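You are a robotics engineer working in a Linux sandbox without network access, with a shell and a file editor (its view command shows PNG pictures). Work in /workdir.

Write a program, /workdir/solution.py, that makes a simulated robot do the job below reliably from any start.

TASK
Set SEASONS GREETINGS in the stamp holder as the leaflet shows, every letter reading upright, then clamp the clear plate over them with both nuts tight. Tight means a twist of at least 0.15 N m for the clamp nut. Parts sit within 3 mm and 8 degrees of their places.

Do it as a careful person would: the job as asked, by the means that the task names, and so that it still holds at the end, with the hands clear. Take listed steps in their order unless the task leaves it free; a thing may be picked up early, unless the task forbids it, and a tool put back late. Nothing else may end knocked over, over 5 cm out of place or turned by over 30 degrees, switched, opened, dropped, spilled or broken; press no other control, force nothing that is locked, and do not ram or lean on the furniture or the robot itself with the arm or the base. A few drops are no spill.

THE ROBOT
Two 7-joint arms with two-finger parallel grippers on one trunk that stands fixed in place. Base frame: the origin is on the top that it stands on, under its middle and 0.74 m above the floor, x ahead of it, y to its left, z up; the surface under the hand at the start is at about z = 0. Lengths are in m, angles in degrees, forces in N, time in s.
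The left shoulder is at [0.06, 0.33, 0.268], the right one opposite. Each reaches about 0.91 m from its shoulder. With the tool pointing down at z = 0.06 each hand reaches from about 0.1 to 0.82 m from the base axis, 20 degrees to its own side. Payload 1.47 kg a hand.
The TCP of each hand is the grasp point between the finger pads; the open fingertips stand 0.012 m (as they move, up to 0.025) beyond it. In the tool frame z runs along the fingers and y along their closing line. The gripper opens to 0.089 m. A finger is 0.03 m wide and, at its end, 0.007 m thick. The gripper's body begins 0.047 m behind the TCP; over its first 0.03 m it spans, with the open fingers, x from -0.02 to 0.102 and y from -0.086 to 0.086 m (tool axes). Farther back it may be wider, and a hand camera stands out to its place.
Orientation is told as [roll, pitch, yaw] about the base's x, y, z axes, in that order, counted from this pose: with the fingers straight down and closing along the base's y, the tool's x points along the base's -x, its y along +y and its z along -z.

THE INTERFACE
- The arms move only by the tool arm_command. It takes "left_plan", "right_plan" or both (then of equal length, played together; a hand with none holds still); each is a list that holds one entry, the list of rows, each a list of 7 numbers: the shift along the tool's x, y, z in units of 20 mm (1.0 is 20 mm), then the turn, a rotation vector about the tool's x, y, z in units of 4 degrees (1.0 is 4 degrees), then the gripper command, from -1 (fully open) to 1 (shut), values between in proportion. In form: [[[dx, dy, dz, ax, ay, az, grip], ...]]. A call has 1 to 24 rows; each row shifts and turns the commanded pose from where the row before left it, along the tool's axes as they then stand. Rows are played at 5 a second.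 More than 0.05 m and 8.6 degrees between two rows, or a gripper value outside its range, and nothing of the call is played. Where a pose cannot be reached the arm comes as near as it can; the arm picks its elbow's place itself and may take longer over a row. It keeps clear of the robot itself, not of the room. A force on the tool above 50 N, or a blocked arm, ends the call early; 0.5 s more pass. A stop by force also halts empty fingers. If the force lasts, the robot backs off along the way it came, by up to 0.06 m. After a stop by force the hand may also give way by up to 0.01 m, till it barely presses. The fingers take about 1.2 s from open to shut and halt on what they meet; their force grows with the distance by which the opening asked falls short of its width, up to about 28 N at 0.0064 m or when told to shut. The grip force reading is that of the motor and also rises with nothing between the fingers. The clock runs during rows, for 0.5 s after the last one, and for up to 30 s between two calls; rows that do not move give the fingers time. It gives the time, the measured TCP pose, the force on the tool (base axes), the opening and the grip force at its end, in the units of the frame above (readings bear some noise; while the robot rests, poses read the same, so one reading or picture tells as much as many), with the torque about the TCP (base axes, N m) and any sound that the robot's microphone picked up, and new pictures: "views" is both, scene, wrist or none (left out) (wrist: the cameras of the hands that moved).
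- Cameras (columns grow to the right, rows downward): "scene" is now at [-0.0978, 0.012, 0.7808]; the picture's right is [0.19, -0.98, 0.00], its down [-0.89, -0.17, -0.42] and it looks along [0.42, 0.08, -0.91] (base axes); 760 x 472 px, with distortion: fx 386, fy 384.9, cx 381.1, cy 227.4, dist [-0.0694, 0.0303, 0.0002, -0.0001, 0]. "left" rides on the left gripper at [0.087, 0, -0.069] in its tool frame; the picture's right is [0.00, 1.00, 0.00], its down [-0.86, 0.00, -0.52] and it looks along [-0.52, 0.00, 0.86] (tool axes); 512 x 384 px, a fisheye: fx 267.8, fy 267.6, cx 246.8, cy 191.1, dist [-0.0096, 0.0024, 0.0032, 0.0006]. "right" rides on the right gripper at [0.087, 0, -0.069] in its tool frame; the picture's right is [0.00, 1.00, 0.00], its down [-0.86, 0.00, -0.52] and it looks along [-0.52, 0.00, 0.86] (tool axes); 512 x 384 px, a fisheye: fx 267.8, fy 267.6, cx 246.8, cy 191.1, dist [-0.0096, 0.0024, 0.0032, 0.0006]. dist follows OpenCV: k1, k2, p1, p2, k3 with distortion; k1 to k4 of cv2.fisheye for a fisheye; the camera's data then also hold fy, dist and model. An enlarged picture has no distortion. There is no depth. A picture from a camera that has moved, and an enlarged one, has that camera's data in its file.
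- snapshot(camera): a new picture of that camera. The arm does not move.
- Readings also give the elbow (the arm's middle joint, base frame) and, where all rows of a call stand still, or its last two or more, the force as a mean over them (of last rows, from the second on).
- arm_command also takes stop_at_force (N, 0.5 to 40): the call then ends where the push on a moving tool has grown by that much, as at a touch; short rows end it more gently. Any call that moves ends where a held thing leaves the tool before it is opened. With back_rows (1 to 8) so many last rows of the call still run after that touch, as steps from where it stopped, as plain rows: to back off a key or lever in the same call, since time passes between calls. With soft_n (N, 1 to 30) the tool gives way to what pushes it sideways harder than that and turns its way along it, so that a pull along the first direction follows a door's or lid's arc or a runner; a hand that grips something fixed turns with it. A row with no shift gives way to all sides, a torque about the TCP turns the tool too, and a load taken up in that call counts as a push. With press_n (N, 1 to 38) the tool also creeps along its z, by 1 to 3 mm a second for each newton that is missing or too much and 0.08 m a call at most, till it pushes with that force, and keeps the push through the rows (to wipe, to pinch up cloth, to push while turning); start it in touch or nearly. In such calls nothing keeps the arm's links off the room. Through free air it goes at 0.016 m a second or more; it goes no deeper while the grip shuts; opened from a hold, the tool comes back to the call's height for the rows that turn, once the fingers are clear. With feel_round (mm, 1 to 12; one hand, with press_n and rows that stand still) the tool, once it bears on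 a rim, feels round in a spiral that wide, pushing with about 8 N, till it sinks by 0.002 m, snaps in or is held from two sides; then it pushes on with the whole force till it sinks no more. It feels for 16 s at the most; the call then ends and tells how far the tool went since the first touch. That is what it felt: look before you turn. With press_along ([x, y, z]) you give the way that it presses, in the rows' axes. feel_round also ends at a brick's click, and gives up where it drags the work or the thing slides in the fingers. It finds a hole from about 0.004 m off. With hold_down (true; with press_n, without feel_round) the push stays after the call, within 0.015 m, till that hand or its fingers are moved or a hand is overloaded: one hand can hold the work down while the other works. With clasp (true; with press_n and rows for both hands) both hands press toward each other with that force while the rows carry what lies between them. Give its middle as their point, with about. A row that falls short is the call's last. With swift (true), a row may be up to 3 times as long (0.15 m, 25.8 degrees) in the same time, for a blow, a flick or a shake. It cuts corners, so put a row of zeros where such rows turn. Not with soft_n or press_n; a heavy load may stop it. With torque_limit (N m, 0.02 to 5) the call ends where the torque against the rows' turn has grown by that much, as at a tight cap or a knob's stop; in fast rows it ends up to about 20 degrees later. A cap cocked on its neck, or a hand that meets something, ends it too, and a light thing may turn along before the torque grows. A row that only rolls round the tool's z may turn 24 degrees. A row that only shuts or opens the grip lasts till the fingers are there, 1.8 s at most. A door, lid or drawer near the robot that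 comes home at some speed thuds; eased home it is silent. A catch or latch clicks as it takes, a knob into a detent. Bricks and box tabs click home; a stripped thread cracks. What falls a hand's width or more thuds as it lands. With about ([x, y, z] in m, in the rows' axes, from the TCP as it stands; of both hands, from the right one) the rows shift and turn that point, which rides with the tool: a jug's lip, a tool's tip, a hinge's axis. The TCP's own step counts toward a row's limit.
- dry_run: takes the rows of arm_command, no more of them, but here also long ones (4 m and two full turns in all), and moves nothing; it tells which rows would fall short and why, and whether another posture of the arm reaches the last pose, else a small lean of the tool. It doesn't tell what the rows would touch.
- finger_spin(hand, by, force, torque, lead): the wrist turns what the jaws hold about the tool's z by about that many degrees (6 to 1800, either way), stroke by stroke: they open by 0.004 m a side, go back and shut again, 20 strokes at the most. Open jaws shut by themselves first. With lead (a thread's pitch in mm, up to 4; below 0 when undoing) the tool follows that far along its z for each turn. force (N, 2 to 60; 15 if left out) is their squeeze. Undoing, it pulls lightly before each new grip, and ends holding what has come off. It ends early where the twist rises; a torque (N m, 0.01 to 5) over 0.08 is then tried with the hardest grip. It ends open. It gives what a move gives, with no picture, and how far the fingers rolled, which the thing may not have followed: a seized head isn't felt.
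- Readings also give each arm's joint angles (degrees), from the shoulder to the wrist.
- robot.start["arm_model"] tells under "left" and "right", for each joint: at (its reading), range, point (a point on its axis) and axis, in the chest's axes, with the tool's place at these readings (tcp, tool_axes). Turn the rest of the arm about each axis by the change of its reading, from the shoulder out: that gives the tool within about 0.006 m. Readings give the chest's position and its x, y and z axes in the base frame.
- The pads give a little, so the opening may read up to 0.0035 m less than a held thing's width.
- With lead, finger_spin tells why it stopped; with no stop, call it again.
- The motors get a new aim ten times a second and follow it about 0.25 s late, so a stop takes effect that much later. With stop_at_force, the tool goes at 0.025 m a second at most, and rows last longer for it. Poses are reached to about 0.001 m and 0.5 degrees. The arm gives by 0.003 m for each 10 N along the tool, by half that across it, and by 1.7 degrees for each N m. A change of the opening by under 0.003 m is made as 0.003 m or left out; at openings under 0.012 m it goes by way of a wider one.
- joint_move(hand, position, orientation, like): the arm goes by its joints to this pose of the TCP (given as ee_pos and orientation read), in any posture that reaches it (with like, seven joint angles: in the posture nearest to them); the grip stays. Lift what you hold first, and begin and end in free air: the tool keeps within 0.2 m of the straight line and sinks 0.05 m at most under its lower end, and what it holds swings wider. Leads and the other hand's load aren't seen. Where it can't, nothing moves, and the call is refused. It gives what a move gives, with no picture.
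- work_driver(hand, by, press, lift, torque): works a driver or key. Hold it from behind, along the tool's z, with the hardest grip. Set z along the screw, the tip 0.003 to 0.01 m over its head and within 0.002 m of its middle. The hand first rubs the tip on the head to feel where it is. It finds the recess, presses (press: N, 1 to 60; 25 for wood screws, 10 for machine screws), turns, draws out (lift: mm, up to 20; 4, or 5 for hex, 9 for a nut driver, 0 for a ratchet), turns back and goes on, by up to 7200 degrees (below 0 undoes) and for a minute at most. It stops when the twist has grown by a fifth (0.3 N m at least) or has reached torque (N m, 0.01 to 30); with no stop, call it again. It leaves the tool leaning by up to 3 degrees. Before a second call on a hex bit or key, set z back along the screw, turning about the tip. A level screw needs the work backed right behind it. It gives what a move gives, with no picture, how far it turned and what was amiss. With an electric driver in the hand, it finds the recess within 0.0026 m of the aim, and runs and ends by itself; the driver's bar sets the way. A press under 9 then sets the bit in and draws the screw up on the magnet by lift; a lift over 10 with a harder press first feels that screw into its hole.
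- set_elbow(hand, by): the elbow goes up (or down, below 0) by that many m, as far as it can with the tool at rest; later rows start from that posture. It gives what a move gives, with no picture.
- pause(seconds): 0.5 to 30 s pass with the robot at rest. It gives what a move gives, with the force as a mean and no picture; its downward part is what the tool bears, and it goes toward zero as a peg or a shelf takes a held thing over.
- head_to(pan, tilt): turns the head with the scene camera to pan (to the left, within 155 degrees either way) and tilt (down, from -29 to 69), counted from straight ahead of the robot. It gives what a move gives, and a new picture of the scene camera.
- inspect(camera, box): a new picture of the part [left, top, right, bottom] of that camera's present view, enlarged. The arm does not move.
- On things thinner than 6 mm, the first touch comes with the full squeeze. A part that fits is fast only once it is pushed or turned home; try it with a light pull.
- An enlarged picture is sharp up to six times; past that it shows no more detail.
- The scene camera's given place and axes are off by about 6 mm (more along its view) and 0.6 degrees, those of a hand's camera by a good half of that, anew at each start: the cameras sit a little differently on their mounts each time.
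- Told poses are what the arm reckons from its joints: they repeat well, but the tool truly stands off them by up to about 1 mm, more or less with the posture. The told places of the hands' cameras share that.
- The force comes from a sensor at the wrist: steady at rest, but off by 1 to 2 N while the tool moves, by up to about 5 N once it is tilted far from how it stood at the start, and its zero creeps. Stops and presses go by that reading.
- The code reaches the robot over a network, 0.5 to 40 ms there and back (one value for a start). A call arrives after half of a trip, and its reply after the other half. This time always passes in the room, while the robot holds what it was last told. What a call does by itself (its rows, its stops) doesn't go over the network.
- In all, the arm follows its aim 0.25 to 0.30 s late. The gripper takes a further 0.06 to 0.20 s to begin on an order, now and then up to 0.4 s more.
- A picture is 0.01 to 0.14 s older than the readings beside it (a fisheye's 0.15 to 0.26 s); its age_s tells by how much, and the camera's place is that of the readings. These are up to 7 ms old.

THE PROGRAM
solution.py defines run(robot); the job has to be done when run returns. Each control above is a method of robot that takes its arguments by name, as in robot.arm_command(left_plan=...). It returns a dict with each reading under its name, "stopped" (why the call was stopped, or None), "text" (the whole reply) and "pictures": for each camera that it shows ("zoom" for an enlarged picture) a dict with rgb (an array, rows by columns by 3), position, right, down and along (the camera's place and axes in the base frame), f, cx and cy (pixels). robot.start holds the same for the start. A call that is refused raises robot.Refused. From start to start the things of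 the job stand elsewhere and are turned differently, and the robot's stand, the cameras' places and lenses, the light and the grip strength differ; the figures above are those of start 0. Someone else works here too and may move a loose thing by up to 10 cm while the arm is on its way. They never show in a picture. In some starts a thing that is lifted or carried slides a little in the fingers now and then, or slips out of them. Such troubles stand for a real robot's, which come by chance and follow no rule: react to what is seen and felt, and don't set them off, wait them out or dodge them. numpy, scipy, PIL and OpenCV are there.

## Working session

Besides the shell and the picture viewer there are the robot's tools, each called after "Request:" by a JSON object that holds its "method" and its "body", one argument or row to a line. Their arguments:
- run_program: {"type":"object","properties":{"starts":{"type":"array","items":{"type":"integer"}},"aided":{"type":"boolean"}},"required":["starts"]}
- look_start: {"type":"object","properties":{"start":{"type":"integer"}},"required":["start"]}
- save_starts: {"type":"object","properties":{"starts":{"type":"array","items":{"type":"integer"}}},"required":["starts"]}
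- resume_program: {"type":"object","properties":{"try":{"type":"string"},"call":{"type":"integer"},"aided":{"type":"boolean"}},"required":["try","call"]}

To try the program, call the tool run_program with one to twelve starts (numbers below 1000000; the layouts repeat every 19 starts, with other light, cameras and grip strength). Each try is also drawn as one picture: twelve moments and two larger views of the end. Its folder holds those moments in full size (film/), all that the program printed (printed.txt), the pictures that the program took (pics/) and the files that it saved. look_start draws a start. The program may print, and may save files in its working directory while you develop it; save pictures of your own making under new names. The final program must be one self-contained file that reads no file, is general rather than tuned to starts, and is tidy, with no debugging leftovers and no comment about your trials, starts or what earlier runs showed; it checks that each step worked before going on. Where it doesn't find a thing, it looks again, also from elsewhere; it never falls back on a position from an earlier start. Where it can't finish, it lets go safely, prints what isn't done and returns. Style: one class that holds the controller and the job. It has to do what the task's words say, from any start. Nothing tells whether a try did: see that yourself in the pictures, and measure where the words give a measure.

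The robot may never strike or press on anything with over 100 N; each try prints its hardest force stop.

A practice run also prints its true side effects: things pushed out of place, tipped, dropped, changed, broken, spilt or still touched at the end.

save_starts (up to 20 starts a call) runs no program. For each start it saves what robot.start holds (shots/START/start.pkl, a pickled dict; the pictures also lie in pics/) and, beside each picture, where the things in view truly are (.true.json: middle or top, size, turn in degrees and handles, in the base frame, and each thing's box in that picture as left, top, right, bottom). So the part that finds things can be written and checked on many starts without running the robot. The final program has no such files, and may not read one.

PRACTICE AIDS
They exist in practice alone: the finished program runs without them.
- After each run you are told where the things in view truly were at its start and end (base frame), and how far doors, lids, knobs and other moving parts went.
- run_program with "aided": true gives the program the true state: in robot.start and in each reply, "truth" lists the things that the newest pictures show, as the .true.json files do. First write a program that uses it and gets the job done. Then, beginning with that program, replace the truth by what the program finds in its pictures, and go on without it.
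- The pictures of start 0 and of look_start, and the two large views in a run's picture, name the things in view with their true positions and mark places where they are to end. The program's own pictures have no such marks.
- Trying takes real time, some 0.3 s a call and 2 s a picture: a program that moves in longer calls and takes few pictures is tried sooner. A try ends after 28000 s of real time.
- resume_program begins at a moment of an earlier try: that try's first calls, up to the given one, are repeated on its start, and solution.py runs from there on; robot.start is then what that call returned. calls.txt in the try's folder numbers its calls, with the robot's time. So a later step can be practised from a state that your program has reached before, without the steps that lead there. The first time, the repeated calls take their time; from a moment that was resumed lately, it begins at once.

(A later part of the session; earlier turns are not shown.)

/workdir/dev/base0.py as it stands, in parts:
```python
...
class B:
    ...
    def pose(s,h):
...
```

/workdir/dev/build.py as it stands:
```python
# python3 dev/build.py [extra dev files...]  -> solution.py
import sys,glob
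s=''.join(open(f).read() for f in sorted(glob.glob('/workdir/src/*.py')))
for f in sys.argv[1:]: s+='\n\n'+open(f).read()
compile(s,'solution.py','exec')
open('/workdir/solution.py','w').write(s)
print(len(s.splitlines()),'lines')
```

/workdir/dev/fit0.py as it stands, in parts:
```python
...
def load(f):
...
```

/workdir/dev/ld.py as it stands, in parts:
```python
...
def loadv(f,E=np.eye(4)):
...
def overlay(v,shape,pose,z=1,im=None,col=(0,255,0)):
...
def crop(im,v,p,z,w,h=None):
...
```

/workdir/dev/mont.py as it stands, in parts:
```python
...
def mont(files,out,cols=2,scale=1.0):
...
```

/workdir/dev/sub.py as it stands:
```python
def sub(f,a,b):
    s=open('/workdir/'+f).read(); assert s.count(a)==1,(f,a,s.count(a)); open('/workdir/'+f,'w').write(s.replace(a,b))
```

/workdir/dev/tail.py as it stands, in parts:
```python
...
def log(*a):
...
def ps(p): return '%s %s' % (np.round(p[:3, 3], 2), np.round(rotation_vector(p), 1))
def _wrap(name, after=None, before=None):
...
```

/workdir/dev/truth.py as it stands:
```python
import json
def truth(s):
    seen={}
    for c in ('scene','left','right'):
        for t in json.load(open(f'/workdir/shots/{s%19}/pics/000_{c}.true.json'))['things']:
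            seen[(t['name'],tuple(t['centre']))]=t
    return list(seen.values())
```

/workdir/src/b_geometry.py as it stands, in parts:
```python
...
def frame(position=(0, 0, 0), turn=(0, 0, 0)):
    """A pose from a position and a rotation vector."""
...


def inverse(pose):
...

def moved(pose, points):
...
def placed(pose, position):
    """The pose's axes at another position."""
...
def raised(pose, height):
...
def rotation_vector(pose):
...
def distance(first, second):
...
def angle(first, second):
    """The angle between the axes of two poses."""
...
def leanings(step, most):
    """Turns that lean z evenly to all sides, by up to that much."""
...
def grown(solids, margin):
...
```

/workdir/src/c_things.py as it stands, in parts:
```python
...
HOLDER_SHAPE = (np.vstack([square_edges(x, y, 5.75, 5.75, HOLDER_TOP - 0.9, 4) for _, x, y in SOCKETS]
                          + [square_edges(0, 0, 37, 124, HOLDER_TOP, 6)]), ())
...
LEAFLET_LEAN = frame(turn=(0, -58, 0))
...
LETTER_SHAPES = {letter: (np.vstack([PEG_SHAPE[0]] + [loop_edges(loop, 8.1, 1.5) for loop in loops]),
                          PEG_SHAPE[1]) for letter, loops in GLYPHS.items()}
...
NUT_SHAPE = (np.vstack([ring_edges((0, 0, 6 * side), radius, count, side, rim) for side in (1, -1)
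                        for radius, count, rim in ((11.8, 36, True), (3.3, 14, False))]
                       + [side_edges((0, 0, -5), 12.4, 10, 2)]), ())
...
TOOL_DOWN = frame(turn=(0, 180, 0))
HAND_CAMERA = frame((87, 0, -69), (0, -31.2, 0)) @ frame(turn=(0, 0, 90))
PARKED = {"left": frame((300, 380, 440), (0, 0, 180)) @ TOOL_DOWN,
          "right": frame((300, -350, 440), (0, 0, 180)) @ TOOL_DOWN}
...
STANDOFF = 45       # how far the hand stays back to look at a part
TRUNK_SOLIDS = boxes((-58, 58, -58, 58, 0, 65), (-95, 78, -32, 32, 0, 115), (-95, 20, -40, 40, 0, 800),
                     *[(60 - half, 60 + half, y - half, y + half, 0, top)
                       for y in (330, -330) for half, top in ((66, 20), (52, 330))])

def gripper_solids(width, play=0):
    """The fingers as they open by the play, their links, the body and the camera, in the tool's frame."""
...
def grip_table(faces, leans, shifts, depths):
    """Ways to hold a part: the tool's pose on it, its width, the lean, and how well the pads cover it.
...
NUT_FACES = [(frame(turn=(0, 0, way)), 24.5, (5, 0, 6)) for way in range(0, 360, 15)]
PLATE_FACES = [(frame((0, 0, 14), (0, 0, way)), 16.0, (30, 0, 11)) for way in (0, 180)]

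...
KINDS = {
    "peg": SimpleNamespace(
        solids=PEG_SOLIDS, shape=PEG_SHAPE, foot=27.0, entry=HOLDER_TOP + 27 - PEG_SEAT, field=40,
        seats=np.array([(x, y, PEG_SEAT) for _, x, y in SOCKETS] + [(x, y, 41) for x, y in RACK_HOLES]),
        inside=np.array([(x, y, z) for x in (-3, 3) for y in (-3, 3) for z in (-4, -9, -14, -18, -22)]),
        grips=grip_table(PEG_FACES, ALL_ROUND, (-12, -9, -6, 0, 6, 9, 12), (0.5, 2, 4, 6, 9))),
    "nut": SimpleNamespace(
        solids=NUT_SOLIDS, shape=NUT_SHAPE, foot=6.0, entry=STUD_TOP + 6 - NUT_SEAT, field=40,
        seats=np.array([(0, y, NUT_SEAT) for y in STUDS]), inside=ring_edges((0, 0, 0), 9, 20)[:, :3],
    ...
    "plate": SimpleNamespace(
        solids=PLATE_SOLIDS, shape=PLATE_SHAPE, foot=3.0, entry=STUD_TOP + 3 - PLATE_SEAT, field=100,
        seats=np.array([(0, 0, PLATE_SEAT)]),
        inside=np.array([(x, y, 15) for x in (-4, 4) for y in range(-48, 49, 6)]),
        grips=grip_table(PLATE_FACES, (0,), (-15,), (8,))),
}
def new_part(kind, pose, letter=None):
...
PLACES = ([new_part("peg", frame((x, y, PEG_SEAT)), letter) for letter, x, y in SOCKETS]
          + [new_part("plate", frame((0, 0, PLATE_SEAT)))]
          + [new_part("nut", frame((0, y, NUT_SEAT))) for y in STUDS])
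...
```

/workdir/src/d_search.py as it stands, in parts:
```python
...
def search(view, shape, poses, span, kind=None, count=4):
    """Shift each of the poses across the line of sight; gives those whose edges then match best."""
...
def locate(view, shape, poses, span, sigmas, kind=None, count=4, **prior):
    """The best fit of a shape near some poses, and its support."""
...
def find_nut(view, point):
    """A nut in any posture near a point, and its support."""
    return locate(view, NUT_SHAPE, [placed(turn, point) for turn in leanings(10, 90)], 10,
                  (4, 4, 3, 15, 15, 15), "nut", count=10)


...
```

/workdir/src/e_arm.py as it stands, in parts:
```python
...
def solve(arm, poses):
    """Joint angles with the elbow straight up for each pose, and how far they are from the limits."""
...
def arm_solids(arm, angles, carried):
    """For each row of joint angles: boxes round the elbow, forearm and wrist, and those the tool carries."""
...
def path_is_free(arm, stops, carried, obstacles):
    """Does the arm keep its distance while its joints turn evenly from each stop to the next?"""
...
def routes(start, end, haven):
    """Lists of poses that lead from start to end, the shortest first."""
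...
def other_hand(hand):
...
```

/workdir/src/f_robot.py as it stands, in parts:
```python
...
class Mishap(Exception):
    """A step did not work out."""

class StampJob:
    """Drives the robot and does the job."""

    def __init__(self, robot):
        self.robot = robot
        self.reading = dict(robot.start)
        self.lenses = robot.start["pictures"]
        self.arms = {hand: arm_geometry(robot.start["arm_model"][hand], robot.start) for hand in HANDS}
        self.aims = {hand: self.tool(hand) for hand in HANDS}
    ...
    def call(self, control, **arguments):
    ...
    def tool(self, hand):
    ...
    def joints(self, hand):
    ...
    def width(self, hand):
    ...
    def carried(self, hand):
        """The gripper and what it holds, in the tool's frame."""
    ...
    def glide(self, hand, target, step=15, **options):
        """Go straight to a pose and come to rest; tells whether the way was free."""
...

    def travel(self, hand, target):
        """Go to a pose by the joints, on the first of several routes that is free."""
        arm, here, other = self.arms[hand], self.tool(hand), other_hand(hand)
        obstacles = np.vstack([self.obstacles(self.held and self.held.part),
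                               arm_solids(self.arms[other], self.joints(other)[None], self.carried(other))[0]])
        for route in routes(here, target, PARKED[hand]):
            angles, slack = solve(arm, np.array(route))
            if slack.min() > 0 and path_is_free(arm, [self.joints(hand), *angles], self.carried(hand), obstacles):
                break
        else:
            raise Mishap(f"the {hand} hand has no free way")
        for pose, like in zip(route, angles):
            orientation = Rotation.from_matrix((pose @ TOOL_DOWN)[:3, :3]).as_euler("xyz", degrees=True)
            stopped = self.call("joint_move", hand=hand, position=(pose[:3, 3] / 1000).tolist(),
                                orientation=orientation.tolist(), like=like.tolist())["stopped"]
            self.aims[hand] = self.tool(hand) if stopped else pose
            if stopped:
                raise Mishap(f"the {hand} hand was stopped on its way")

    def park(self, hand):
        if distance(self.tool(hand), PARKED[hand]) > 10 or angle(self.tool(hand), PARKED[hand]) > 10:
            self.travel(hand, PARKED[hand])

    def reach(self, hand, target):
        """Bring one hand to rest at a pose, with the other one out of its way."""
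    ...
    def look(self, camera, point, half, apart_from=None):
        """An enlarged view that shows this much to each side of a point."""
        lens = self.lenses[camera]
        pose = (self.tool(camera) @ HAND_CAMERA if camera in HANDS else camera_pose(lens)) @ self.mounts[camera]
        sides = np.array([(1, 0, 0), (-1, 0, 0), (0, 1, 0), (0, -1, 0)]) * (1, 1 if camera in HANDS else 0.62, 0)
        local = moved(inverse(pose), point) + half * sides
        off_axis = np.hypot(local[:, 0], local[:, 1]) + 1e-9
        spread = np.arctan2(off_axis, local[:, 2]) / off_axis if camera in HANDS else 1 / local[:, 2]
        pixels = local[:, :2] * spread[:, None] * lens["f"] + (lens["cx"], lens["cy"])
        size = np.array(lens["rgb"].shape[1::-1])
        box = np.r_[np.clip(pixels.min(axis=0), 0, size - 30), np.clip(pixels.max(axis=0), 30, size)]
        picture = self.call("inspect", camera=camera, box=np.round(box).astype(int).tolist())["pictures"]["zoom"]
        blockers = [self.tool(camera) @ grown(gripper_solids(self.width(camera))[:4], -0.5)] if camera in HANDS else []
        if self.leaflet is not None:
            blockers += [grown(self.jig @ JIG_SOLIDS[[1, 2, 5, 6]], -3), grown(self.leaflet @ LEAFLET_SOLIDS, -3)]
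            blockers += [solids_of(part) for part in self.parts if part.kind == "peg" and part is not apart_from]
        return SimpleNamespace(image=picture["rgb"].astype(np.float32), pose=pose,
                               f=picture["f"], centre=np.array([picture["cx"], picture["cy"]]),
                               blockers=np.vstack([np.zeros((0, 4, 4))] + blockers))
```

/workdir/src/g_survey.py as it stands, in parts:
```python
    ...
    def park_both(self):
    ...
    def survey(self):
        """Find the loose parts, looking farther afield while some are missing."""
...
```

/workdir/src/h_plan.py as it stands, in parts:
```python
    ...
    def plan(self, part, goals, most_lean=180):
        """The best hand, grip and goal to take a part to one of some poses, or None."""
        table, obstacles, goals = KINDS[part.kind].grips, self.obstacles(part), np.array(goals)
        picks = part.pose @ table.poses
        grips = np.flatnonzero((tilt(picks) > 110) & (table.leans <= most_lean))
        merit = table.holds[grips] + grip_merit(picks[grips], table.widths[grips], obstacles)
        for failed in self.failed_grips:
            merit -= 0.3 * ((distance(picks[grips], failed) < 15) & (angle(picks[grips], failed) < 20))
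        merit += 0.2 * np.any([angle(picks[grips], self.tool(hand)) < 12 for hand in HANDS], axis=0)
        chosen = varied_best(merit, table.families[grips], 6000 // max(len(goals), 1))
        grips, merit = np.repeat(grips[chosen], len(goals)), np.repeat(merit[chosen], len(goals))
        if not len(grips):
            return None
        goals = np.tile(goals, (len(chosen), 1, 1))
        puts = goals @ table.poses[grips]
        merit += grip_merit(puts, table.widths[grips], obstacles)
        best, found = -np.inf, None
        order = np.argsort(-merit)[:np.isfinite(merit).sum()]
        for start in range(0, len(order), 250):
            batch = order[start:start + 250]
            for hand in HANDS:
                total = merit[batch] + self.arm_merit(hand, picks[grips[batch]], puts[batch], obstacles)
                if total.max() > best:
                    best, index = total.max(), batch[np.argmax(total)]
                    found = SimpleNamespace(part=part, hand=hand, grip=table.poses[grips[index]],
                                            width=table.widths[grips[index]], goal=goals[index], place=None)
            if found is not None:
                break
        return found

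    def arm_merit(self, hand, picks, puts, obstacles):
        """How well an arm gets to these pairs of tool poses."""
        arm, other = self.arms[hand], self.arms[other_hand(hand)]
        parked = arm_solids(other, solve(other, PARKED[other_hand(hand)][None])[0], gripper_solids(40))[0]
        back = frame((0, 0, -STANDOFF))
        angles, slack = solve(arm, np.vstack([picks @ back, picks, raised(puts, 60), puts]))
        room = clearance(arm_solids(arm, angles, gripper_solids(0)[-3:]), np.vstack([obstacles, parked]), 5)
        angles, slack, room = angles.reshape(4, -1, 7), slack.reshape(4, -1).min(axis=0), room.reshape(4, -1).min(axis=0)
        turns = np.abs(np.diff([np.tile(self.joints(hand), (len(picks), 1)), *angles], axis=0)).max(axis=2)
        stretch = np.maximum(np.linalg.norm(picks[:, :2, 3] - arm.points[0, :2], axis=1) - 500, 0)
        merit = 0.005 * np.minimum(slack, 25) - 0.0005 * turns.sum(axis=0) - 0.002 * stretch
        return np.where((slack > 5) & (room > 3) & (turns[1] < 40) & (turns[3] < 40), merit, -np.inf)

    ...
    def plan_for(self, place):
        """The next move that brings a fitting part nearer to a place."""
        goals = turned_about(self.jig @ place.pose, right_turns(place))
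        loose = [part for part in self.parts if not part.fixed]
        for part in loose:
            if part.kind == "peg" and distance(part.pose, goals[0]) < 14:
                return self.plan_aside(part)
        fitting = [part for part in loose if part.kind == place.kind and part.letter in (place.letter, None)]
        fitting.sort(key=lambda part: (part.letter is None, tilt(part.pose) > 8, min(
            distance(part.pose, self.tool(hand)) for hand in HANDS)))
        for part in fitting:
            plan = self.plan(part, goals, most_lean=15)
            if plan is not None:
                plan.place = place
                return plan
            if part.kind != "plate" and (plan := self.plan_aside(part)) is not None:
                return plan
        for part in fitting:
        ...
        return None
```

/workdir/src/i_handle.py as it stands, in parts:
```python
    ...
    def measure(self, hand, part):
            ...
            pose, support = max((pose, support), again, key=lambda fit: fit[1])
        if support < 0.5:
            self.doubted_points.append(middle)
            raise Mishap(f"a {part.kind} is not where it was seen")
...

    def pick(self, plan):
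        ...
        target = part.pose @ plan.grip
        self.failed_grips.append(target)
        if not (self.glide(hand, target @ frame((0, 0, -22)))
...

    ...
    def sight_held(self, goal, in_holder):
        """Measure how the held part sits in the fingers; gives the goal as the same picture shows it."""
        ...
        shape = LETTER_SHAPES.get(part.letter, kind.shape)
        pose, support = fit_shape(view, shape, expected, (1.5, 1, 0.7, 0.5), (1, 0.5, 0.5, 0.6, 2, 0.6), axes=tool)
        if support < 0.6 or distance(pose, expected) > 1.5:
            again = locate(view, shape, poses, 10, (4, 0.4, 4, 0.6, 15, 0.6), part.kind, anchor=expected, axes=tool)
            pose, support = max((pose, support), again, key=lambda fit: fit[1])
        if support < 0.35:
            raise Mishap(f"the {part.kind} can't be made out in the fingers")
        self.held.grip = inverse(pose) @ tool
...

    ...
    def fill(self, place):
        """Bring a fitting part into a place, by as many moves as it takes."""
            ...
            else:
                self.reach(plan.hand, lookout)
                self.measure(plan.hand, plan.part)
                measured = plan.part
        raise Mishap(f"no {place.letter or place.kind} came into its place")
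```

View /workdir/scratch/a.png

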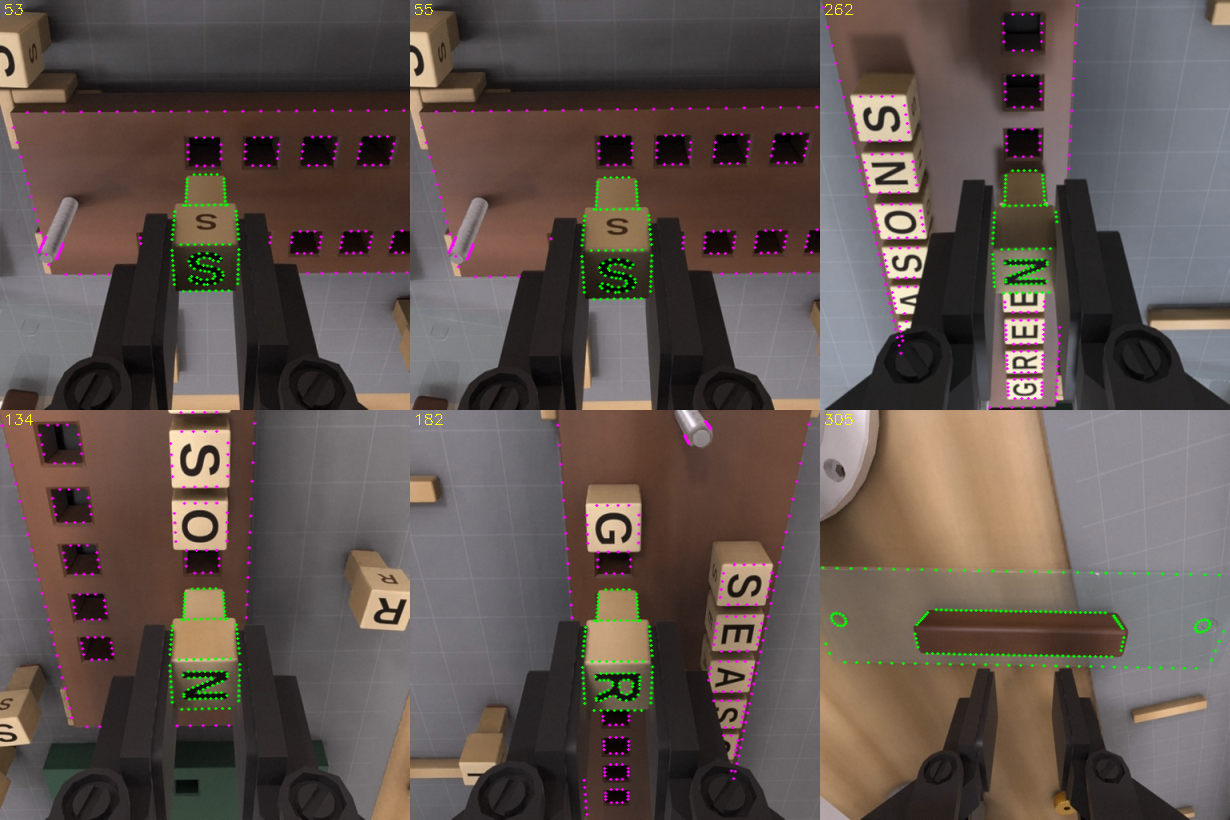

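```bash
cd /workdir; cat > dev/held.py <<'E'
# collects in-hand views of runs with where the peg was then found seated
exec(open('/workdir/dev/ld.py').read())
import re
def vec(t): return np.array(t.split(),float)
def cases(*runs):
    out=[]
    for d in runs:
        D=glob.glob(f'/workdir/runs/{d}*')[0];L=open(D+'/log.txt').read().split('\n');pend=[];fits={};setp=[]
        for l in L:
            m=re.search(r'(fit|locate) v(\d+) sup (\S+) \[(.*?)\] \[(.*?)\]',l)
            if m: fits.setdefault(int(m[2]),[]).append((float(m[3]),frame(vec(m[4]),vec(m[5]))))
            if ' plan ' in l and "('" in l: let=l.split("', ")[1].strip("'");final='FINAL' in l
            m=re.search(r' c(\d+) held shift \[(.*?)\] \[(.*?)\]',l)
            if m and final and len(let)==1:
                i=int(m[1]);v=loadv(D+'/v%04d.pkl'%i);pose=max(fits[i][:-1],key=lambda f:f[0])[1];sh=frame(vec(m[2]),vec(m[3]))
                pend.append(SimpleNamespace(name=f'{d}/{i}',view=v,letter=let,pose=pose,shift=vec(m[2]),expected=v.tool@inverse(sh)@inverse(v.tool)@pose,jig=fits[i][-1][1],set=list(setp)))
            m=re.search(r' measure peg (\S+) \[(.*?)\] \[(.*?)\]',l)
            if m and pend:
                for c in pend: c.seated=vec(m[2]);c.place=min(PLACES[:16],key=lambda p:np.linalg.norm(moved(c.view.jig,p.pose[:3,3])-c.seated))
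                setp.append(c.place);out+=pend;pend=[]
    return out
E
cat > dev/t7.py <<'E'
exec(open('/workdir/dev/held.py').read())
C=cases('013')
for c in C:
    v=c.view;r=[]
    for g in (0,0.8):
        w=SimpleNamespace(**vars(v));w.blockers=np.vstack([grown(v.blockers[:4],g),v.blockers[4:]])
        p,s=locate(w,LETTER_SHAPES[c.letter],[c.expected],8,(4,.4,4,.6,15,.6),'peg',anchor=c.expected,axes=v.tool)
        r+=[v.tool[:3,:3].T@(p-c.expected)[:3,3],round(s,2)]
    print(c.name,v.camera[0],c.letter,*r,'| goal-seated',(moved(c.jig,c.place.pose[:3,3])-c.seated),'cal',(moved(v.jig,c.place.pose[:3,3])-c.seated)[:2],v.tool[:2,0].round())
ims=[]
for n,k in (('013/53',0),('013/134',1),('013/182',1)):
    c=[c for c in C if c.name==n][0];v=c.view
    if k: im=overlay(v,HOLDER_SHAPE,c.jig,4);ims.append(crop(im,v,moved(c.jig,(-21,c.place.pose[1,3]+10,32)) if n[-1]=='4' else moved(c.jig,(*c.place.pose[:2,3],32)),4,420,620))
    else: ims.append(crop(overlay(v,LETTER_SHAPES[c.letter],c.pose,4),v,moved(c.pose,(0,0,-7)),4,420,620))
mont(ims,'scratch/a.png',3)
E
python3 dev/t7.py
```

```text
013/53 r S [-0.59  0.31  2.94] 0.74 [-0.23  0.28  2.55] 0.88 | goal-seated [1.14 1.32 0.39] cal [1.46 1.05] [ 1. -0.]
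013/55 r S [-0.77  0.03  0.78] 0.74 [ 1.36 -0.04 -1.34] 0.8 | goal-seated [1.58 1.08 0.41] cal [1.46 1.05] [ 1. -0.]
013/72 l E [-0.34  0.84 -0.03] 0.86 [-0.41  0.84  0.04] 0.88 | goal-seated [0.08 0.02 0.23] cal [0.14 0.74] [0. 1.]
013/88 l A [-0.34  0.86  0.12] 0.84 [-0.32  0.85  0.1 ] 0.9 | goal-seated [-0.47 -0.47  0.19] cal [-0.54  0.17] [0. 1.]
013/103 l S [-0.81  0.34  1.11] 0.65 [-0.01  0.34  0.3 ] 0.82 | goal-seated [-0.05  0.14  0.18] cal [0.11 0.06] [-0. -1.]
013/119 r O [ 0.28 -0.18 -0.4 ] 0.83 [ 0.33 -0.2  -0.46] 0.83 | goal-seated [-0.1  -0.14  0.49] cal [ 1.01 -0.99] [-0.  1.]
013/134 r N [-0.61  0.31  0.37] 0.75 [ 0.25  0.26 -0.53] 0.85 | goal-seated [-0.53  1.71  0.45] cal [0.49 0.51] [0. 1.]
013/151 l S [-0.1  -0.09  0.01] 0.9 [-0.11 -0.08  0.02] 0.91 | goal-seated [ 0.23 -0.25  0.1 ] cal [-0.23  0.5 ] [0. 1.]
013/166 l G [-1.4  -0.24  1.12] 0.78 [-1.08 -0.18  0.78] 0.77 | goal-seated [-0.57 -0.46  0.2 ] cal [-0.43  0.05] [ 1. -0.]
013/182 r R [-1.78  0.46  1.09] 0.74 [-0.25  0.45 -0.44] 0.89 | goal-seated [0.06 0.16 0.53] cal [ 0.52 -0.62] [0. 1.]
013/200 l E [-2.25  0.4   1.61] 0.77 [-1.17  0.41  0.63] 0.86 | goal-seated [0.26 0.32 0.15] cal [0.43 0.07] [-0. -1.]
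013/216 r E [-1.93  0.02  1.34] 0.73 [-0.95  0.07  0.49] 0.89 | goal-seated [-0.24 -0.08  0.63] cal [ 0.25 -0.05] [-0. -1.]
013/232 l T [-0.31  0.18  0.05] 0.72 [ 0.06  0.19 -0.37] 0.86 | goal-seated [ 0.19 -0.61  0.21] cal [-0.03 -0.47] [-0.  1.]
013/247 l I [-0.44  0.66  0.52] 0.79 [-0.4   0.61  0.48] 0.83 | goal-seated [-0.14 -0.37  0.31] cal [-0.48 -0.73] [-0.  1.]
013/262 l N [-1.46  0.    3.85] 0.81 [-0.87 -0.15  3.25] 0.91 | goal-seated [-0.36 -0.18  0.59] cal [-0.54 -0.17] [-0. -1.]
013/264 l N [-0.05  0.02  0.11] 0.84 [0.01 0.03 0.05] 0.85 | goal-seated [-0.44  0.45 -0.18] cal [-0.54 -0.17] [-0. -1.]
013/280 r G [-0.29  0.05  0.28] 0.66 [ 0.59  0.05 -0.6 ] 0.83 | goal-seated [-0.45  0.79  0.72] cal [-0.21  1.19] [-0. -1.]
013/296 l S [-1.53  0.26  1.59] 0.73 [-0.81  0.24  0.92] 0.92 | goal-seated [-0.19  0.3  -0.13] cal [-0.77  0.8 ] [-0. -1.]
```

View /workdir/scratch/a.png

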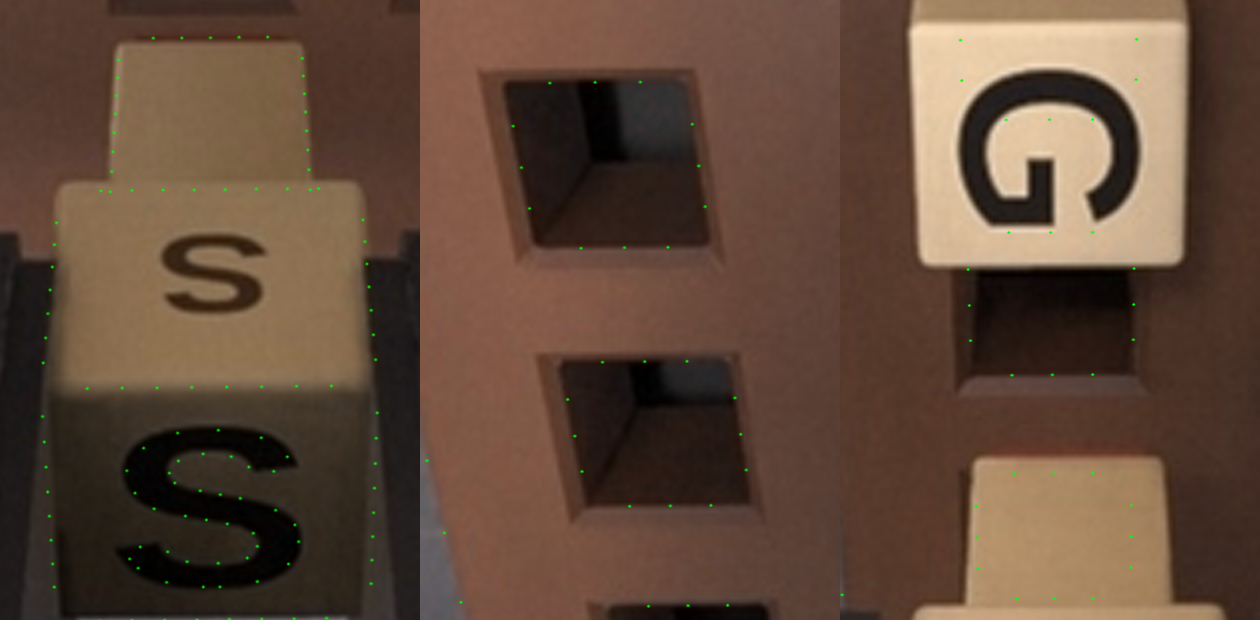

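```bash
cd /workdir; python3 - <<'E'
exec(open('dev/sub.py').read())
sub('src/c_things.py','16.0, (30, 0, 11)) for way in (0, 180)]','16.0, (14, 0, 11)) for way in (90, 270)]')
sub('src/c_things.py','grips=grip_table(PLATE_FACES, (0,), (-15,), (8,))','grips=grip_table(PLATE_FACES, (0,), (-12, 0), (6,))')
sub('src/f_robot.py','grown(gripper_solids(self.width(camera))[:4], -0.5)','grown(gripper_solids(self.width(camera))[:4], 0.3)')
sub('src/i_handle.py','(1, 0.5, 0.5, 0.6, 2, 0.6), axes=tool)\n        if support < 0.6 or distance(pose, expected) > 1.5:','(0.4, 0.5, 0.5, 0.6, 2, 0.6), axes=tool)\n        if support < 0.7 or distance(pose, expected) > 1.2:')
sub('src/i_handle.py','''            again = locate(view, shape, poses, 10, (4, 0.4, 4, 0.6, 15, 0.6), part.kind, anchor=expected, axes=tool)
            pose, support = max((pose, support), again, key=lambda fit: fit[1])
''','''            for sigmas in ((0.5, 0.5, 5, 0.6, 3, 0.6), (4, 0.5, 5, 0.6, 15, 0.6)):
                again = locate(view, shape, poses, 10, sigmas, part.kind, anchor=expected, axes=tool)
                if again[1] > support + 0.04:
                    pose, support = again
''')
sub('src/i_handle.py','        if support < 0.5:\n            self.doubted','        if support < kind.least:\n            self.doubted')
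sub('src/i_handle.py','        if support < 0.35:\n','        if support < 0.7 * kind.least:\n')
sub('src/c_things.py','PEG_SEAT, field=40,','PEG_SEAT, field=40, least=0.5,')
sub('src/c_things.py','NUT_SEAT, field=40,','NUT_SEAT, field=40, least=0.5,')
sub('src/c_things.py','PLATE_SEAT, field=100,','PLATE_SEAT, field=100, least=0.3,')
s=open('dev/tail.py').read()
s+='''
def resumed(robot, run):
    import glob, re
    job = StampJob(robot); _JOB[0] = job
    D = glob.glob('/workdir/runs/%s*' % run)[0]
    if _os.path.exists(D + '/prepared.pkl'):
        job.mounts, job.jig, job.leaflet, job.lenses = _pickle.load(open(D + '/prepared.pkl', 'rb'))
    else:
        for f in sorted(glob.glob(D + '/v*.pkl'))[12:]:
            v = _pickle.load(open(f, 'rb')); job.jig = v.jig
            if v.tool is not None: job.mounts[v.camera] = inverse(v.tool @ HAND_CAMERA) @ v.pose
        a = [np.array(t.split(), float) for t in re.findall(r'\\[(.*?)\\]', [l for l in open(D + '/log.txt') if ' prepared ' in l][0])]
        job.mounts['scene'] = frame(a[0], a[1]); job.leaflet = job.jig @ frame(a[2], a[3]) @ LEAFLET_LEAN
        job.lenses = {**job.lenses, **job.call('head_to', pan=0, tilt=62)['pictures']}
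    _pickle.dump((job.mounts, job.jig, job.leaflet, job.lenses), open('prepared.pkl', 'wb'))
    return job
def assume(job, count):
    for place in PLACES[:count]:
        job.parts.append(new_part(place.kind, job.jig @ place.pose, place.letter)); job.parts[-1].fixed = True
_wrap('prepare', lambda self, r: _pickle.dump((self.mounts, self.jig, self.leaflet, self.lenses), open('prepared.pkl', 'wb')))
'''
open('dev/tail.py','w').write(s)
E
cat > dev/x4.py <<'E'
def run(robot):
    job = resumed(robot, '013'); assume(job, 16)
    try:
        job.survey()
        job.fill(PLACES[16])
        StampJob.put = put_nut
        job.fill(PLACES[17])
    except Mishap as e: print(e)
def put_nut(self, plan):
    hand, part = plan.hand, plan.part
    entry = KINDS[part.kind].entry
    self.reach(hand, raised(plan.goal, entry + 24) @ self.held.grip)
    goal = self.sight_held(plan.goal, True)
    self.glide(hand, raised(goal, entry + 4) @ self.held.grip)
    self.glide(hand, raised(goal, entry - 4) @ self.held.grip, step=1, stop_at_force=3)
    log('nut at', ps(self.tool(hand) @ inverse(self.held.grip)), 'goal', ps(goal))
    self.look(hand, goal[:3, 3], 40)
    raise Mishap('stop')
E
python3 dev/build.py dev/tail.py dev/x4.py
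```

```text
1493 lines
```

Request:
{"method": "resume_program", "body": {
  "try": "013_start0",
  "call": 301
}}

```text
start 0: the program ran to its end; ended at 420 s after 13 calls; force stops 0; side effects: none; picture: runs/014_start0/film.png
truly, at the start (base frame, m): peg letter s middle [0.399, 0.128, 0.028], turned -3.0 degrees; peg letter e middle [0.293, 0.307, 0.028], turned 160.0 degrees; peg letter a middle [0.233, -0.286, 0.028], turned 174.0 degrees; peg letter s middle [0.405, 0.187, 0.032], turned -90.0 degrees; peg letter o middle [0.306, -0.309, 0.028], turned 4.0 degrees; peg letter n middle [0.442, -0.265, 0.028], turned 29.0 degrees; peg letter s middle [0.445, -0.21, 0.028], turned -90.0 degrees; peg letter g middle [0.231, 0.303, 0.028], turned -90.0 degrees; peg letter r middle [0.423, -0.043, 0.028], turned 175.0 degrees; peg letter e middle [0.374, -0.301, 0.028], turned -45.0 degrees; peg letter e middle [0.371, 0.329, 0.028], turned -65.0 degrees; peg letter t middle [0.405, 0.235, 0.032], turned -180.0 degrees; peg letter i middle [0.259, -0.03, 0.028], turned -91.0 degrees; peg letter n middle [0.441, 0.272, 0.028], turned 37.0 degrees; peg letter g middle [0.254, -0.151, 0.028], turned -65.0 degrees; peg letter s middle [0.28, -0.101, 0.028], turned -173.0 degrees
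truly, at the end (base frame, m): peg letter s middle [0.361, 0.01, 0.031], turned -90.0 degrees; peg letter e middle [0.361, 0.05, 0.031], turned -90.0 degrees; peg letter a middle [0.361, 0.03, 0.031], turned -90.0 degrees; peg letter s middle [0.319, -0.071, 0.031], turned -91.0 degrees; peg letter o middle [0.361, -0.01, 0.031], turned 90.0 degrees; peg letter n middle [0.361, -0.03, 0.031], turned 90.0 degrees; peg letter s middle [0.36, 0.07, 0.031], turned -90.0 degrees; peg letter g middle [0.319, -0.051, 0.031], turned -90.0 degrees; peg letter r middle [0.319, 0.07, 0.031], turned -90.0 degrees; peg letter e middle [0.319, 0.029, 0.031], turned -90.0 degrees; peg letter e middle [0.319, 0.049, 0.031], turned -90.0 degrees; peg letter t middle [0.319, 0.01, 0.031], turned -90.0 degrees; peg letter i middle [0.319, -0.01, 0.031], turned -90.0 degrees; peg letter n middle [0.319, -0.031, 0.031], turned -90.0 degrees; peg letter g middle [0.319, 0.09, 0.031], turned -90.0 degrees; peg letter s middle [0.361, -0.05, 0.031], turned -90.0 degrees
joint_move was refused: it found no way there; nothing moved
```

```bash
cd /workdir; ls runs | tail -2; cut -c1-220 runs/014*/log.txt
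```

```text
013_start0
014_start0
 418.4   443 c2   travel left [300. 380. 440.] [-11. -39.  -0. 115.  -0. 104. -11.]
 418.4   451 c11 survey nut(133,-20,10 t19) nut(119,-155,8 t6) plate(148,191,6)
 418.4   451 c11 plan plate ('right', None, [148.0, 191.0, 6.0], 'tilt 2/0', [0.0, 0.0, 32.5], 'FINAL')
 418.4   453 c11 MISHAP in call joint_move was refused: it found no way there; nothing moved
```

```bash
cd /workdir; python3 - <<'E'
exec(open('dev/sub.py').read())
s=open('src/f_robot.py').read()
a=s.index('    def travel(');b=s.index('    def park(')
s=s[:a]+'''    def swing(self, hand, pose, like):
        """Go to a pose by the joints; tells whether the robot took the order."""
        orientation = Rotation.from_matrix((pose @ TOOL_DOWN)[:3, :3]).as_euler("xyz", degrees=True)
        try:
            stopped = self.call("joint_move", hand=hand, position=(pose[:3, 3] / 1000).tolist(),
                                orientation=orientation.tolist(), like=like.tolist())["stopped"]
        except Mishap:
            return False
        self.aims[hand] = self.tool(hand) if stopped else pose
        if stopped:
            raise Mishap(f"the {hand} hand was stopped on its way")
        return True

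    def travel(self, hand, target):
        """Go to a pose on the first of several routes that is free."""
        arm, other = self.arms[hand], other_hand(hand)
        obstacles = np.vstack([self.obstacles(self.held and self.held.part),
                               arm_solids(self.arms[other], self.joints(other)[None], self.carried(other))[0]])
        for route in routes(self.tool(hand), target, PARKED[hand]):
            angles, slack = solve(arm, np.array(route))
            if (slack.min() > 0 and path_is_free(arm, [self.joints(hand), *angles], self.carried(hand), obstacles)
                    and all(self.swing(hand, pose, like) for pose, like in zip(route, angles))):
                return
        self.failed_grips.append((hand, target @ frame((0, 0, STANDOFF))))
        raise Mishap(f"the {hand} hand has no free way")

'''+s[b:]
open('src/f_robot.py','w').write(s)
sub('src/i_handle.py','self.failed_grips.append(target)','self.failed_grips.append((hand, target))')
sub('src/h_plan.py','''        for failed in self.failed_grips:
            merit -= 0.3 * ((distance(picks[grips], failed) < 15) & (angle(picks[grips], failed) < 20))
''','')
sub('src/h_plan.py','''        return np.where((slack > 5)''','''        for failed in (pose for name, pose in self.failed_grips if name == hand):
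            merit -= 0.3 * ((distance(picks, failed) < 25) & (angle(picks, failed) < 20))
        return np.where((slack > 5)''')
sub('src/c_things.py','grip_table(PLATE_FACES, (0,), (-12, 0), (6,))','grip_table(PLATE_FACES, (-30, -22.5, -15, -7.5, 0, 7.5, 15, 22.5, 30), (0,), (2, 6))')
sub('src/h_plan.py','most_lean=15)','most_lean=30 if part.kind == "plate" else 15)')
sub('src/d_search.py','''    return locate(view, NUT_SHAPE, [placed(turn, point) for turn in leanings(10, 90)], 10,
                  (4, 4, 3, 15, 15, 15), "nut", count=10)
''','''    flat = locate(view, NUT_SHAPE, [frame(point)], 10, (4, 4, 3, 1, 1, 1), "nut")
    tilted = locate(view, NUT_SHAPE, [placed(turn, point) for turn in leanings(10, 90)], 10,
                    (4, 4, 3, 15, 15, 15), "nut", count=10)
    return tilted if tilted[1] > flat[1] + 0.1 else flat
''')
E
python3 dev/build.py dev/tail.py dev/x4.py
```

```text
1502 lines
```

Request:
{"method": "resume_program", "body": {
  "try": "013_start0",
  "call": 301
}}

```text
start 0: the program ran to its end; ended at 447 s after 40 calls; force stops 0; side effects: none; picture: runs/015_start0/film.png
truly, at the start (base frame, m): peg letter s middle [0.399, 0.128, 0.028], turned -3.0 degrees; peg letter e middle [0.293, 0.307, 0.028], turned 160.0 degrees; peg letter a middle [0.233, -0.286, 0.028], turned 174.0 degrees; peg letter s middle [0.405, 0.187, 0.032], turned -90.0 degrees; peg letter o middle [0.306, -0.309, 0.028], turned 4.0 degrees; peg letter n middle [0.442, -0.265, 0.028], turned 29.0 degrees; peg letter s middle [0.445, -0.21, 0.028], turned -90.0 degrees; peg letter g middle [0.231, 0.303, 0.028], turned -90.0 degrees; peg letter r middle [0.423, -0.043, 0.028], turned 175.0 degrees; peg letter e middle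 [0.374, -0.301, 0.028], turned -45.0 degrees; peg letter e middle [0.371, 0.329, 0.028], turned -65.0 degrees; peg letter t middle [0.405, 0.235, 0.032], turned -180.0 degrees; peg letter i middle [0.259, -0.03, 0.028], turned -91.0 degrees; peg letter n middle [0.441, 0.272, 0.028], turned 37.0 degrees; peg letter g middle [0.254, -0.151, 0.028], turned -65.0 degrees; peg letter s middle [0.28, -0.101, 0.028], turned -173.0 degrees
truly, at the end (base frame, m): peg letter s middle [0.361, 0.01, 0.031], turned -90.0 degrees; peg letter e middle [0.361, 0.05, 0.031], turned -90.0 degrees; peg letter a middle [0.361, 0.03, 0.031], turned -90.0 degrees; peg letter s middle [0.319, -0.071, 0.031], turned -91.0 degrees; peg letter o middle [0.361, -0.01, 0.031], turned 90.0 degrees; peg letter n middle [0.361, -0.03, 0.031], turned 90.0 degrees; peg letter s middle [0.36, 0.07, 0.031], turned -90.0 degrees; peg letter g middle [0.319, -0.051, 0.031], turned -90.0 degrees; peg letter r middle [0.319, 0.07, 0.031], turned -90.0 degrees; peg letter e middle [0.319, 0.029, 0.031], turned -90.0 degrees; peg letter e middle [0.319, 0.049, 0.031], turned -90.0 degrees; peg letter t middle [0.319, 0.01, 0.031], turned -90.0 degrees; peg letter i middle [0.319, -0.01, 0.031], turned -90.0 degrees; peg letter n middle [0.319, -0.031, 0.031], turned -90.0 degrees; peg letter g middle [0.319, 0.09, 0.031], turned -90.0 degrees; peg letter s middle [0.361, -0.05, 0.031], turned -90.0 degrees
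the right hand has no free way
```

```bash
cd /workdir; cut -c14-220 runs/015*/log.txt
```

```text
c2   travel left [300. 380. 440.] [-11. -39.  -0. 115.  -0. 104. -11.]
c11 survey nut(132,-21,6) nut(119,-155,6) plate(148,191,7)
c11 plan plate ('right', None, [148.0, 191.0, 7.0], 'tilt 2/0', [0.0, 0.0, 32.5], 'FINAL')
c11 MISHAP in call joint_move was refused: it found no way there; nothing moved
c12 MISHAP in call joint_move was refused: it found no way there; nothing moved
c13 MISHAP in call joint_move was refused: it found no way there; nothing moved
c14 MISHAP in call joint_move was refused: it found no way there; nothing moved
c15 MISHAP in call joint_move was refused: it found no way there; nothing moved
c16 MISHAP in call joint_move was refused: it found no way there; nothing moved
c18 MISHAP in call joint_move was refused: it found no way there; nothing moved
c20 MISHAP in call joint_move was refused: it found no way there; nothing moved
c23 MISHAP in call joint_move was refused: it found no way there; nothing moved
c24 MISHAP in call joint_move was refused: it found no way there; nothing moved
c26 MISHAP in call joint_move was refused: it found no way there; nothing moved
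c27 MISHAP in call joint_move was refused: it found no way there; nothing moved
c27 MISHAP in travel the right hand has no free way
```

```bash
cd /workdir; cat > dev/x5.py <<'E'
def run(robot):
    job = resumed(robot, '015'); assume(job, 16)
    job.park_both()
    for hand, x, y in (('right', 148, 191), ('right', 130, -20), ('left', 119, -155), ('right', 62, 90), ('left', 62, 90), ('right', 200, 250)):
        for yaw in (-16, 74, 164, 254):
            T = frame((x, y, 85), (0, 0, yaw)) @ TOOL_DOWN
            way = inverse(job.tool(hand)) @ T
            t = _time.time()
            r = robot.dry_run(**{hand + '_plan': [[[*(way[:3, 3] / 20).tolist(), *(rotation_vector(way) / 4).tolist(), 0]]]})
            a, s = solve(job.arms[hand], T[None])
            log(hand, x, y, yaw, a.round(), s.round(), '%.1f' % (_time.time() - t), r['text'][:420].replace('\n', '|'), [k for k in r] if yaw == -16 and x == 148 else '')
E
python3 dev/build.py dev/tail.py dev/x5.py
```

```text
1495 lines
```

Request:
{"method": "resume_program", "body": {
  "try": "013_start0",
  "call": 301
}}

```text
start 0: the program ran to its end; ended at 417 s after 26 calls; force stops 0; side effects: none; picture: runs/016_start0/film.png
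truly, at the start (base frame, m): peg letter s middle [0.399, 0.128, 0.028], turned -3.0 degrees; peg letter e middle [0.293, 0.307, 0.028], turned 160.0 degrees; peg letter a middle [0.233, -0.286, 0.028], turned 174.0 degrees; peg letter s middle [0.405, 0.187, 0.032], turned -90.0 degrees; peg letter o middle [0.306, -0.309, 0.028], turned 4.0 degrees; peg letter n middle [0.442, -0.265, 0.028], turned 29.0 degrees; peg letter s middle [0.445, -0.21, 0.028], turned -90.0 degrees; peg letter g middle [0.231, 0.303, 0.028], turned -90.0 degrees; peg letter r middle [0.423, -0.043, 0.028], turned 175.0 degrees; peg letter e middle [0.374, -0.301, 0.028], turned -45.0 degrees; peg letter e middle [0.371, 0.329, 0.028], turned -65.0 degrees; peg letter t middle [0.405, 0.235, 0.032], turned -180.0 degrees; peg letter i middle [0.259, -0.03, 0.028], turned -91.0 degrees; peg letter n middle [0.441, 0.272, 0.028], turned 37.0 degrees; peg letter g middle [0.254, -0.151, 0.028], turned -65.0 degrees; peg letter s middle [0.28, -0.101, 0.028], turned -173.0 degrees
truly, at the end (base frame, m): peg letter s middle [0.361, 0.01, 0.031], turned -90.0 degrees; peg letter e middle [0.361, 0.05, 0.031], turned -90.0 degrees; peg letter a middle [0.361, 0.03, 0.031], turned -90.0 degrees; peg letter s middle [0.319, -0.071, 0.031], turned -91.0 degrees; peg letter o middle [0.361, -0.01, 0.031], turned 90.0 degrees; peg letter n middle [0.361, -0.03, 0.031], turned 90.0 degrees; peg letter s middle [0.36, 0.07, 0.031], turned -90.0 degrees; peg letter g middle [0.319, -0.051, 0.031], turned -90.0 degrees; peg letter r middle [0.319, 0.07, 0.031], turned -90.0 degrees; peg letter e middle [0.319, 0.029, 0.031], turned -90.0 degrees; peg letter e middle [0.319, 0.049, 0.031],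 turned -90.0 degrees; peg letter t middle [0.319, 0.01, 0.031], turned -90.0 degrees; peg letter i middle [0.319, -0.01, 0.031], turned -90.0 degrees; peg letter n middle [0.319, -0.031, 0.031], turned -90.0 degrees; peg letter g middle [0.319, 0.09, 0.031], turned -90.0 degrees; peg letter s middle [0.361, -0.05, 0.031], turned -90.0 degrees
```

```bash
cd /workdir; cut -c17-420 runs/016*/log.txt
```

```text
  travel left [300. 380. 440.] [-11. -39.  -0. 115.  -0. 104. -12.]
right 148 191 -16 [[ 80.  22.   0. 114.   0.  45. -84.]] [33.] 0.5 right hand would fall short: row 1 (row 1: the arm would meet the other arm; short by 0.004 m and 1.0 degrees; no clear posture reaches the last pose from here; it does with the tool turned by [-7.0, 13.0, 0.0] degrees about the base axes) ['stopped', 'text', 'right hand would fall short', 'pictures']
right 148 191 74 [[  80.   22.    0.  114.    0.   45. -174.]] [1.] 0.4 every row is in reach 
right 148 191 164 [[ 80.  22.   0. 114.   0.  45.  96.]] [33.] 0.4 every row is in reach 
right 148 191 254 [[ 80.  22.   0. 114.   0.  45.   6.]] [33.] 0.4 right hand would fall short: row 1 (row 1: the arm would meet the other arm; short by 0.019 m and 2.0 degrees; no clear posture reaches the last pose from here; it does with the tool turned by [4.0, 14.0, 0.0] degrees about the base axes) 
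right 130 -20 -16 [[ 77. -14.   0. 159.   0.  36. -87.]] [22.] 0.1 every row is in reach 
right 130 -20 74 [[  77.  -14.    0.  159.    0.   36. -177.]] [-2.] 0.1 every row is in reach 
right 130 -20 164 [[ 77. -14.   0. 159.   0.  36.  93.]] [22.] 0.1 every row is in reach 
right 130 -20 254 [[ 77. -14.   0. 159.   0.  36.   3.]] [22.] 0.1 every row is in reach 
left 119 -155 -16 [[  83.   15.    0.  123.   -0.   42. -113.]] [30.] 0.5 left hand would fall short: row 1 (row 1: the arm would meet the robot's body; short by 0.1 m and 24.0 degrees; another posture of the arm reaches the last pose) 
left 119 -155 74 [[ 83.  15.   0. 123.  -0.  42. -23.]] [30.] 0.1 every row is in reach 
left 119 -155 164 [[ 83.  15.   0. 123.  -0.  42.  67.]] [30.] 0.5 every row is in reach 
left 119 -155 254 [[ 83.  15.   0. 123.  -0.  42. 157.]] [18.] 0.4 every row is in reach 
right 62 90 -16 [[ 90.   4.   0. 138.   0.  38. -74.]] [26.] 0.1 every row is in reach 
right 62 90 74 [[  90.    4.    0.  138.    0.   38. -164.]] [11.] 0.1 every row is in reach 
right 62 90 164 [[ 90.   4.   0. 138.   0.  38. 106.]] [26.] 0.1 every row is in reach 
right 62 90 254 [[ 90.   4.   0. 138.   0.  38.  16.]] [26.] 0.1 every row is in reach 
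left 62 90 -16 [[  90.  -33.    0.  173.   -0.   41. -106.]] [8.] 0.4 left hand would fall short: row 1 (row 1: the arm would meet the robot's body; short by 0.181 m and 57.0 degrees; another posture of the arm reaches the last pose) 
left 62 90 74 [[ 90. -33.   0. 173.  -0.  41. -16.]] [8.] 0.1 every row is in reach 
left 62 90 164 [[ 90. -33.   0. 173.  -0.  41.  74.]] [8.] 0.4 every row is in reach 
left 62 90 254 [[ 90. -33.   0. 173.  -0.  41. 164.]] [8.] 0.4 every row is in reach 
right 200 250 -16 [[ 76.  33.   0.  95.   0.  52. -88.]] [40.] 0.6 right hand would fall short: row 1 (row 1: the arm would meet the other arm; short by 0.013 m and 3.0 degrees; no clear posture reaches the last pose from here; it does with the tool turned by [4.0, 14.0, 0.0] degrees about the base axes) 
right 200 250 74 [[  76.   33.    0.   95.    0.   52. -178.]] [-3.] 0.5 every row is in reach 
right 200 250 164 [[76. 33.  0. 95.  0. 52. 92.]] [40.] 0.1 every row is in reach 
right 200 250 254 [[76. 33.  0. 95.  0. 52.  2.]] [40.] 0.1 every row is in reach 
```

```bash
cd /workdir; python3 - <<'E'
exec(open('dev/sub.py').read())
sub('src/c_things.py','''                     *[(60 - half, 60 + half, y - half, y + half, 0, top)
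                       for y in (330, -330) for half, top in ((66, 20), (52, 330))])''','''                     *[(60 - half, 60 + half, y - half, y + half, low, top) for y in (330, -330)
                       for half, low, top in ((66, 0, 20), (52, 0, 110), (95, 110, 350))])''')
sub('src/f_robot.py','''class StampJob:''','''class NoWay(Mishap):
    """A hand can't get to a pose."""


class StampJob:''')
sub('src/f_robot.py','''        for route in routes(self.tool(hand), target, PARKED[hand]):
            angles, slack = solve(arm, np.array(route))
            if (slack.min() > 0 and path_is_free(arm, [self.joints(hand), *angles], self.carried(hand), obstacles)
                    and all(self.swing(hand, pose, like) for pose, like in zip(route, angles))):
                return
        self.failed_grips.append((hand, target @ frame((0, 0, STANDOFF))))
        raise Mishap(f"the {hand} hand has no free way")
''','''        refusals = 0
        for route in routes(self.tool(hand), target, PARKED[hand]):
            angles, slack = solve(arm, np.array(route))
            if slack.min() > 0 and path_is_free(arm, [self.joints(hand), *angles], self.carried(hand), obstacles):
                if all(self.swing(hand, pose, like) for pose, like in zip(route, angles)):
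                    return
                refusals += 1
                if refusals == 5:
                    break
        raise NoWay(f"the {hand} hand has no free way")
''')
sub('src/i_handle.py','''                self.reach(plan.hand, lookout)
                self.measure''','''                try:
                    self.reach(plan.hand, lookout)
                except NoWay:
                    self.failed_grips.append((plan.hand, plan.part.pose @ plan.grip))
                    continue
                self.measure''')
E
python3 dev/build.py dev/tail.py dev/x4.py
```

```text
1513 lines
```

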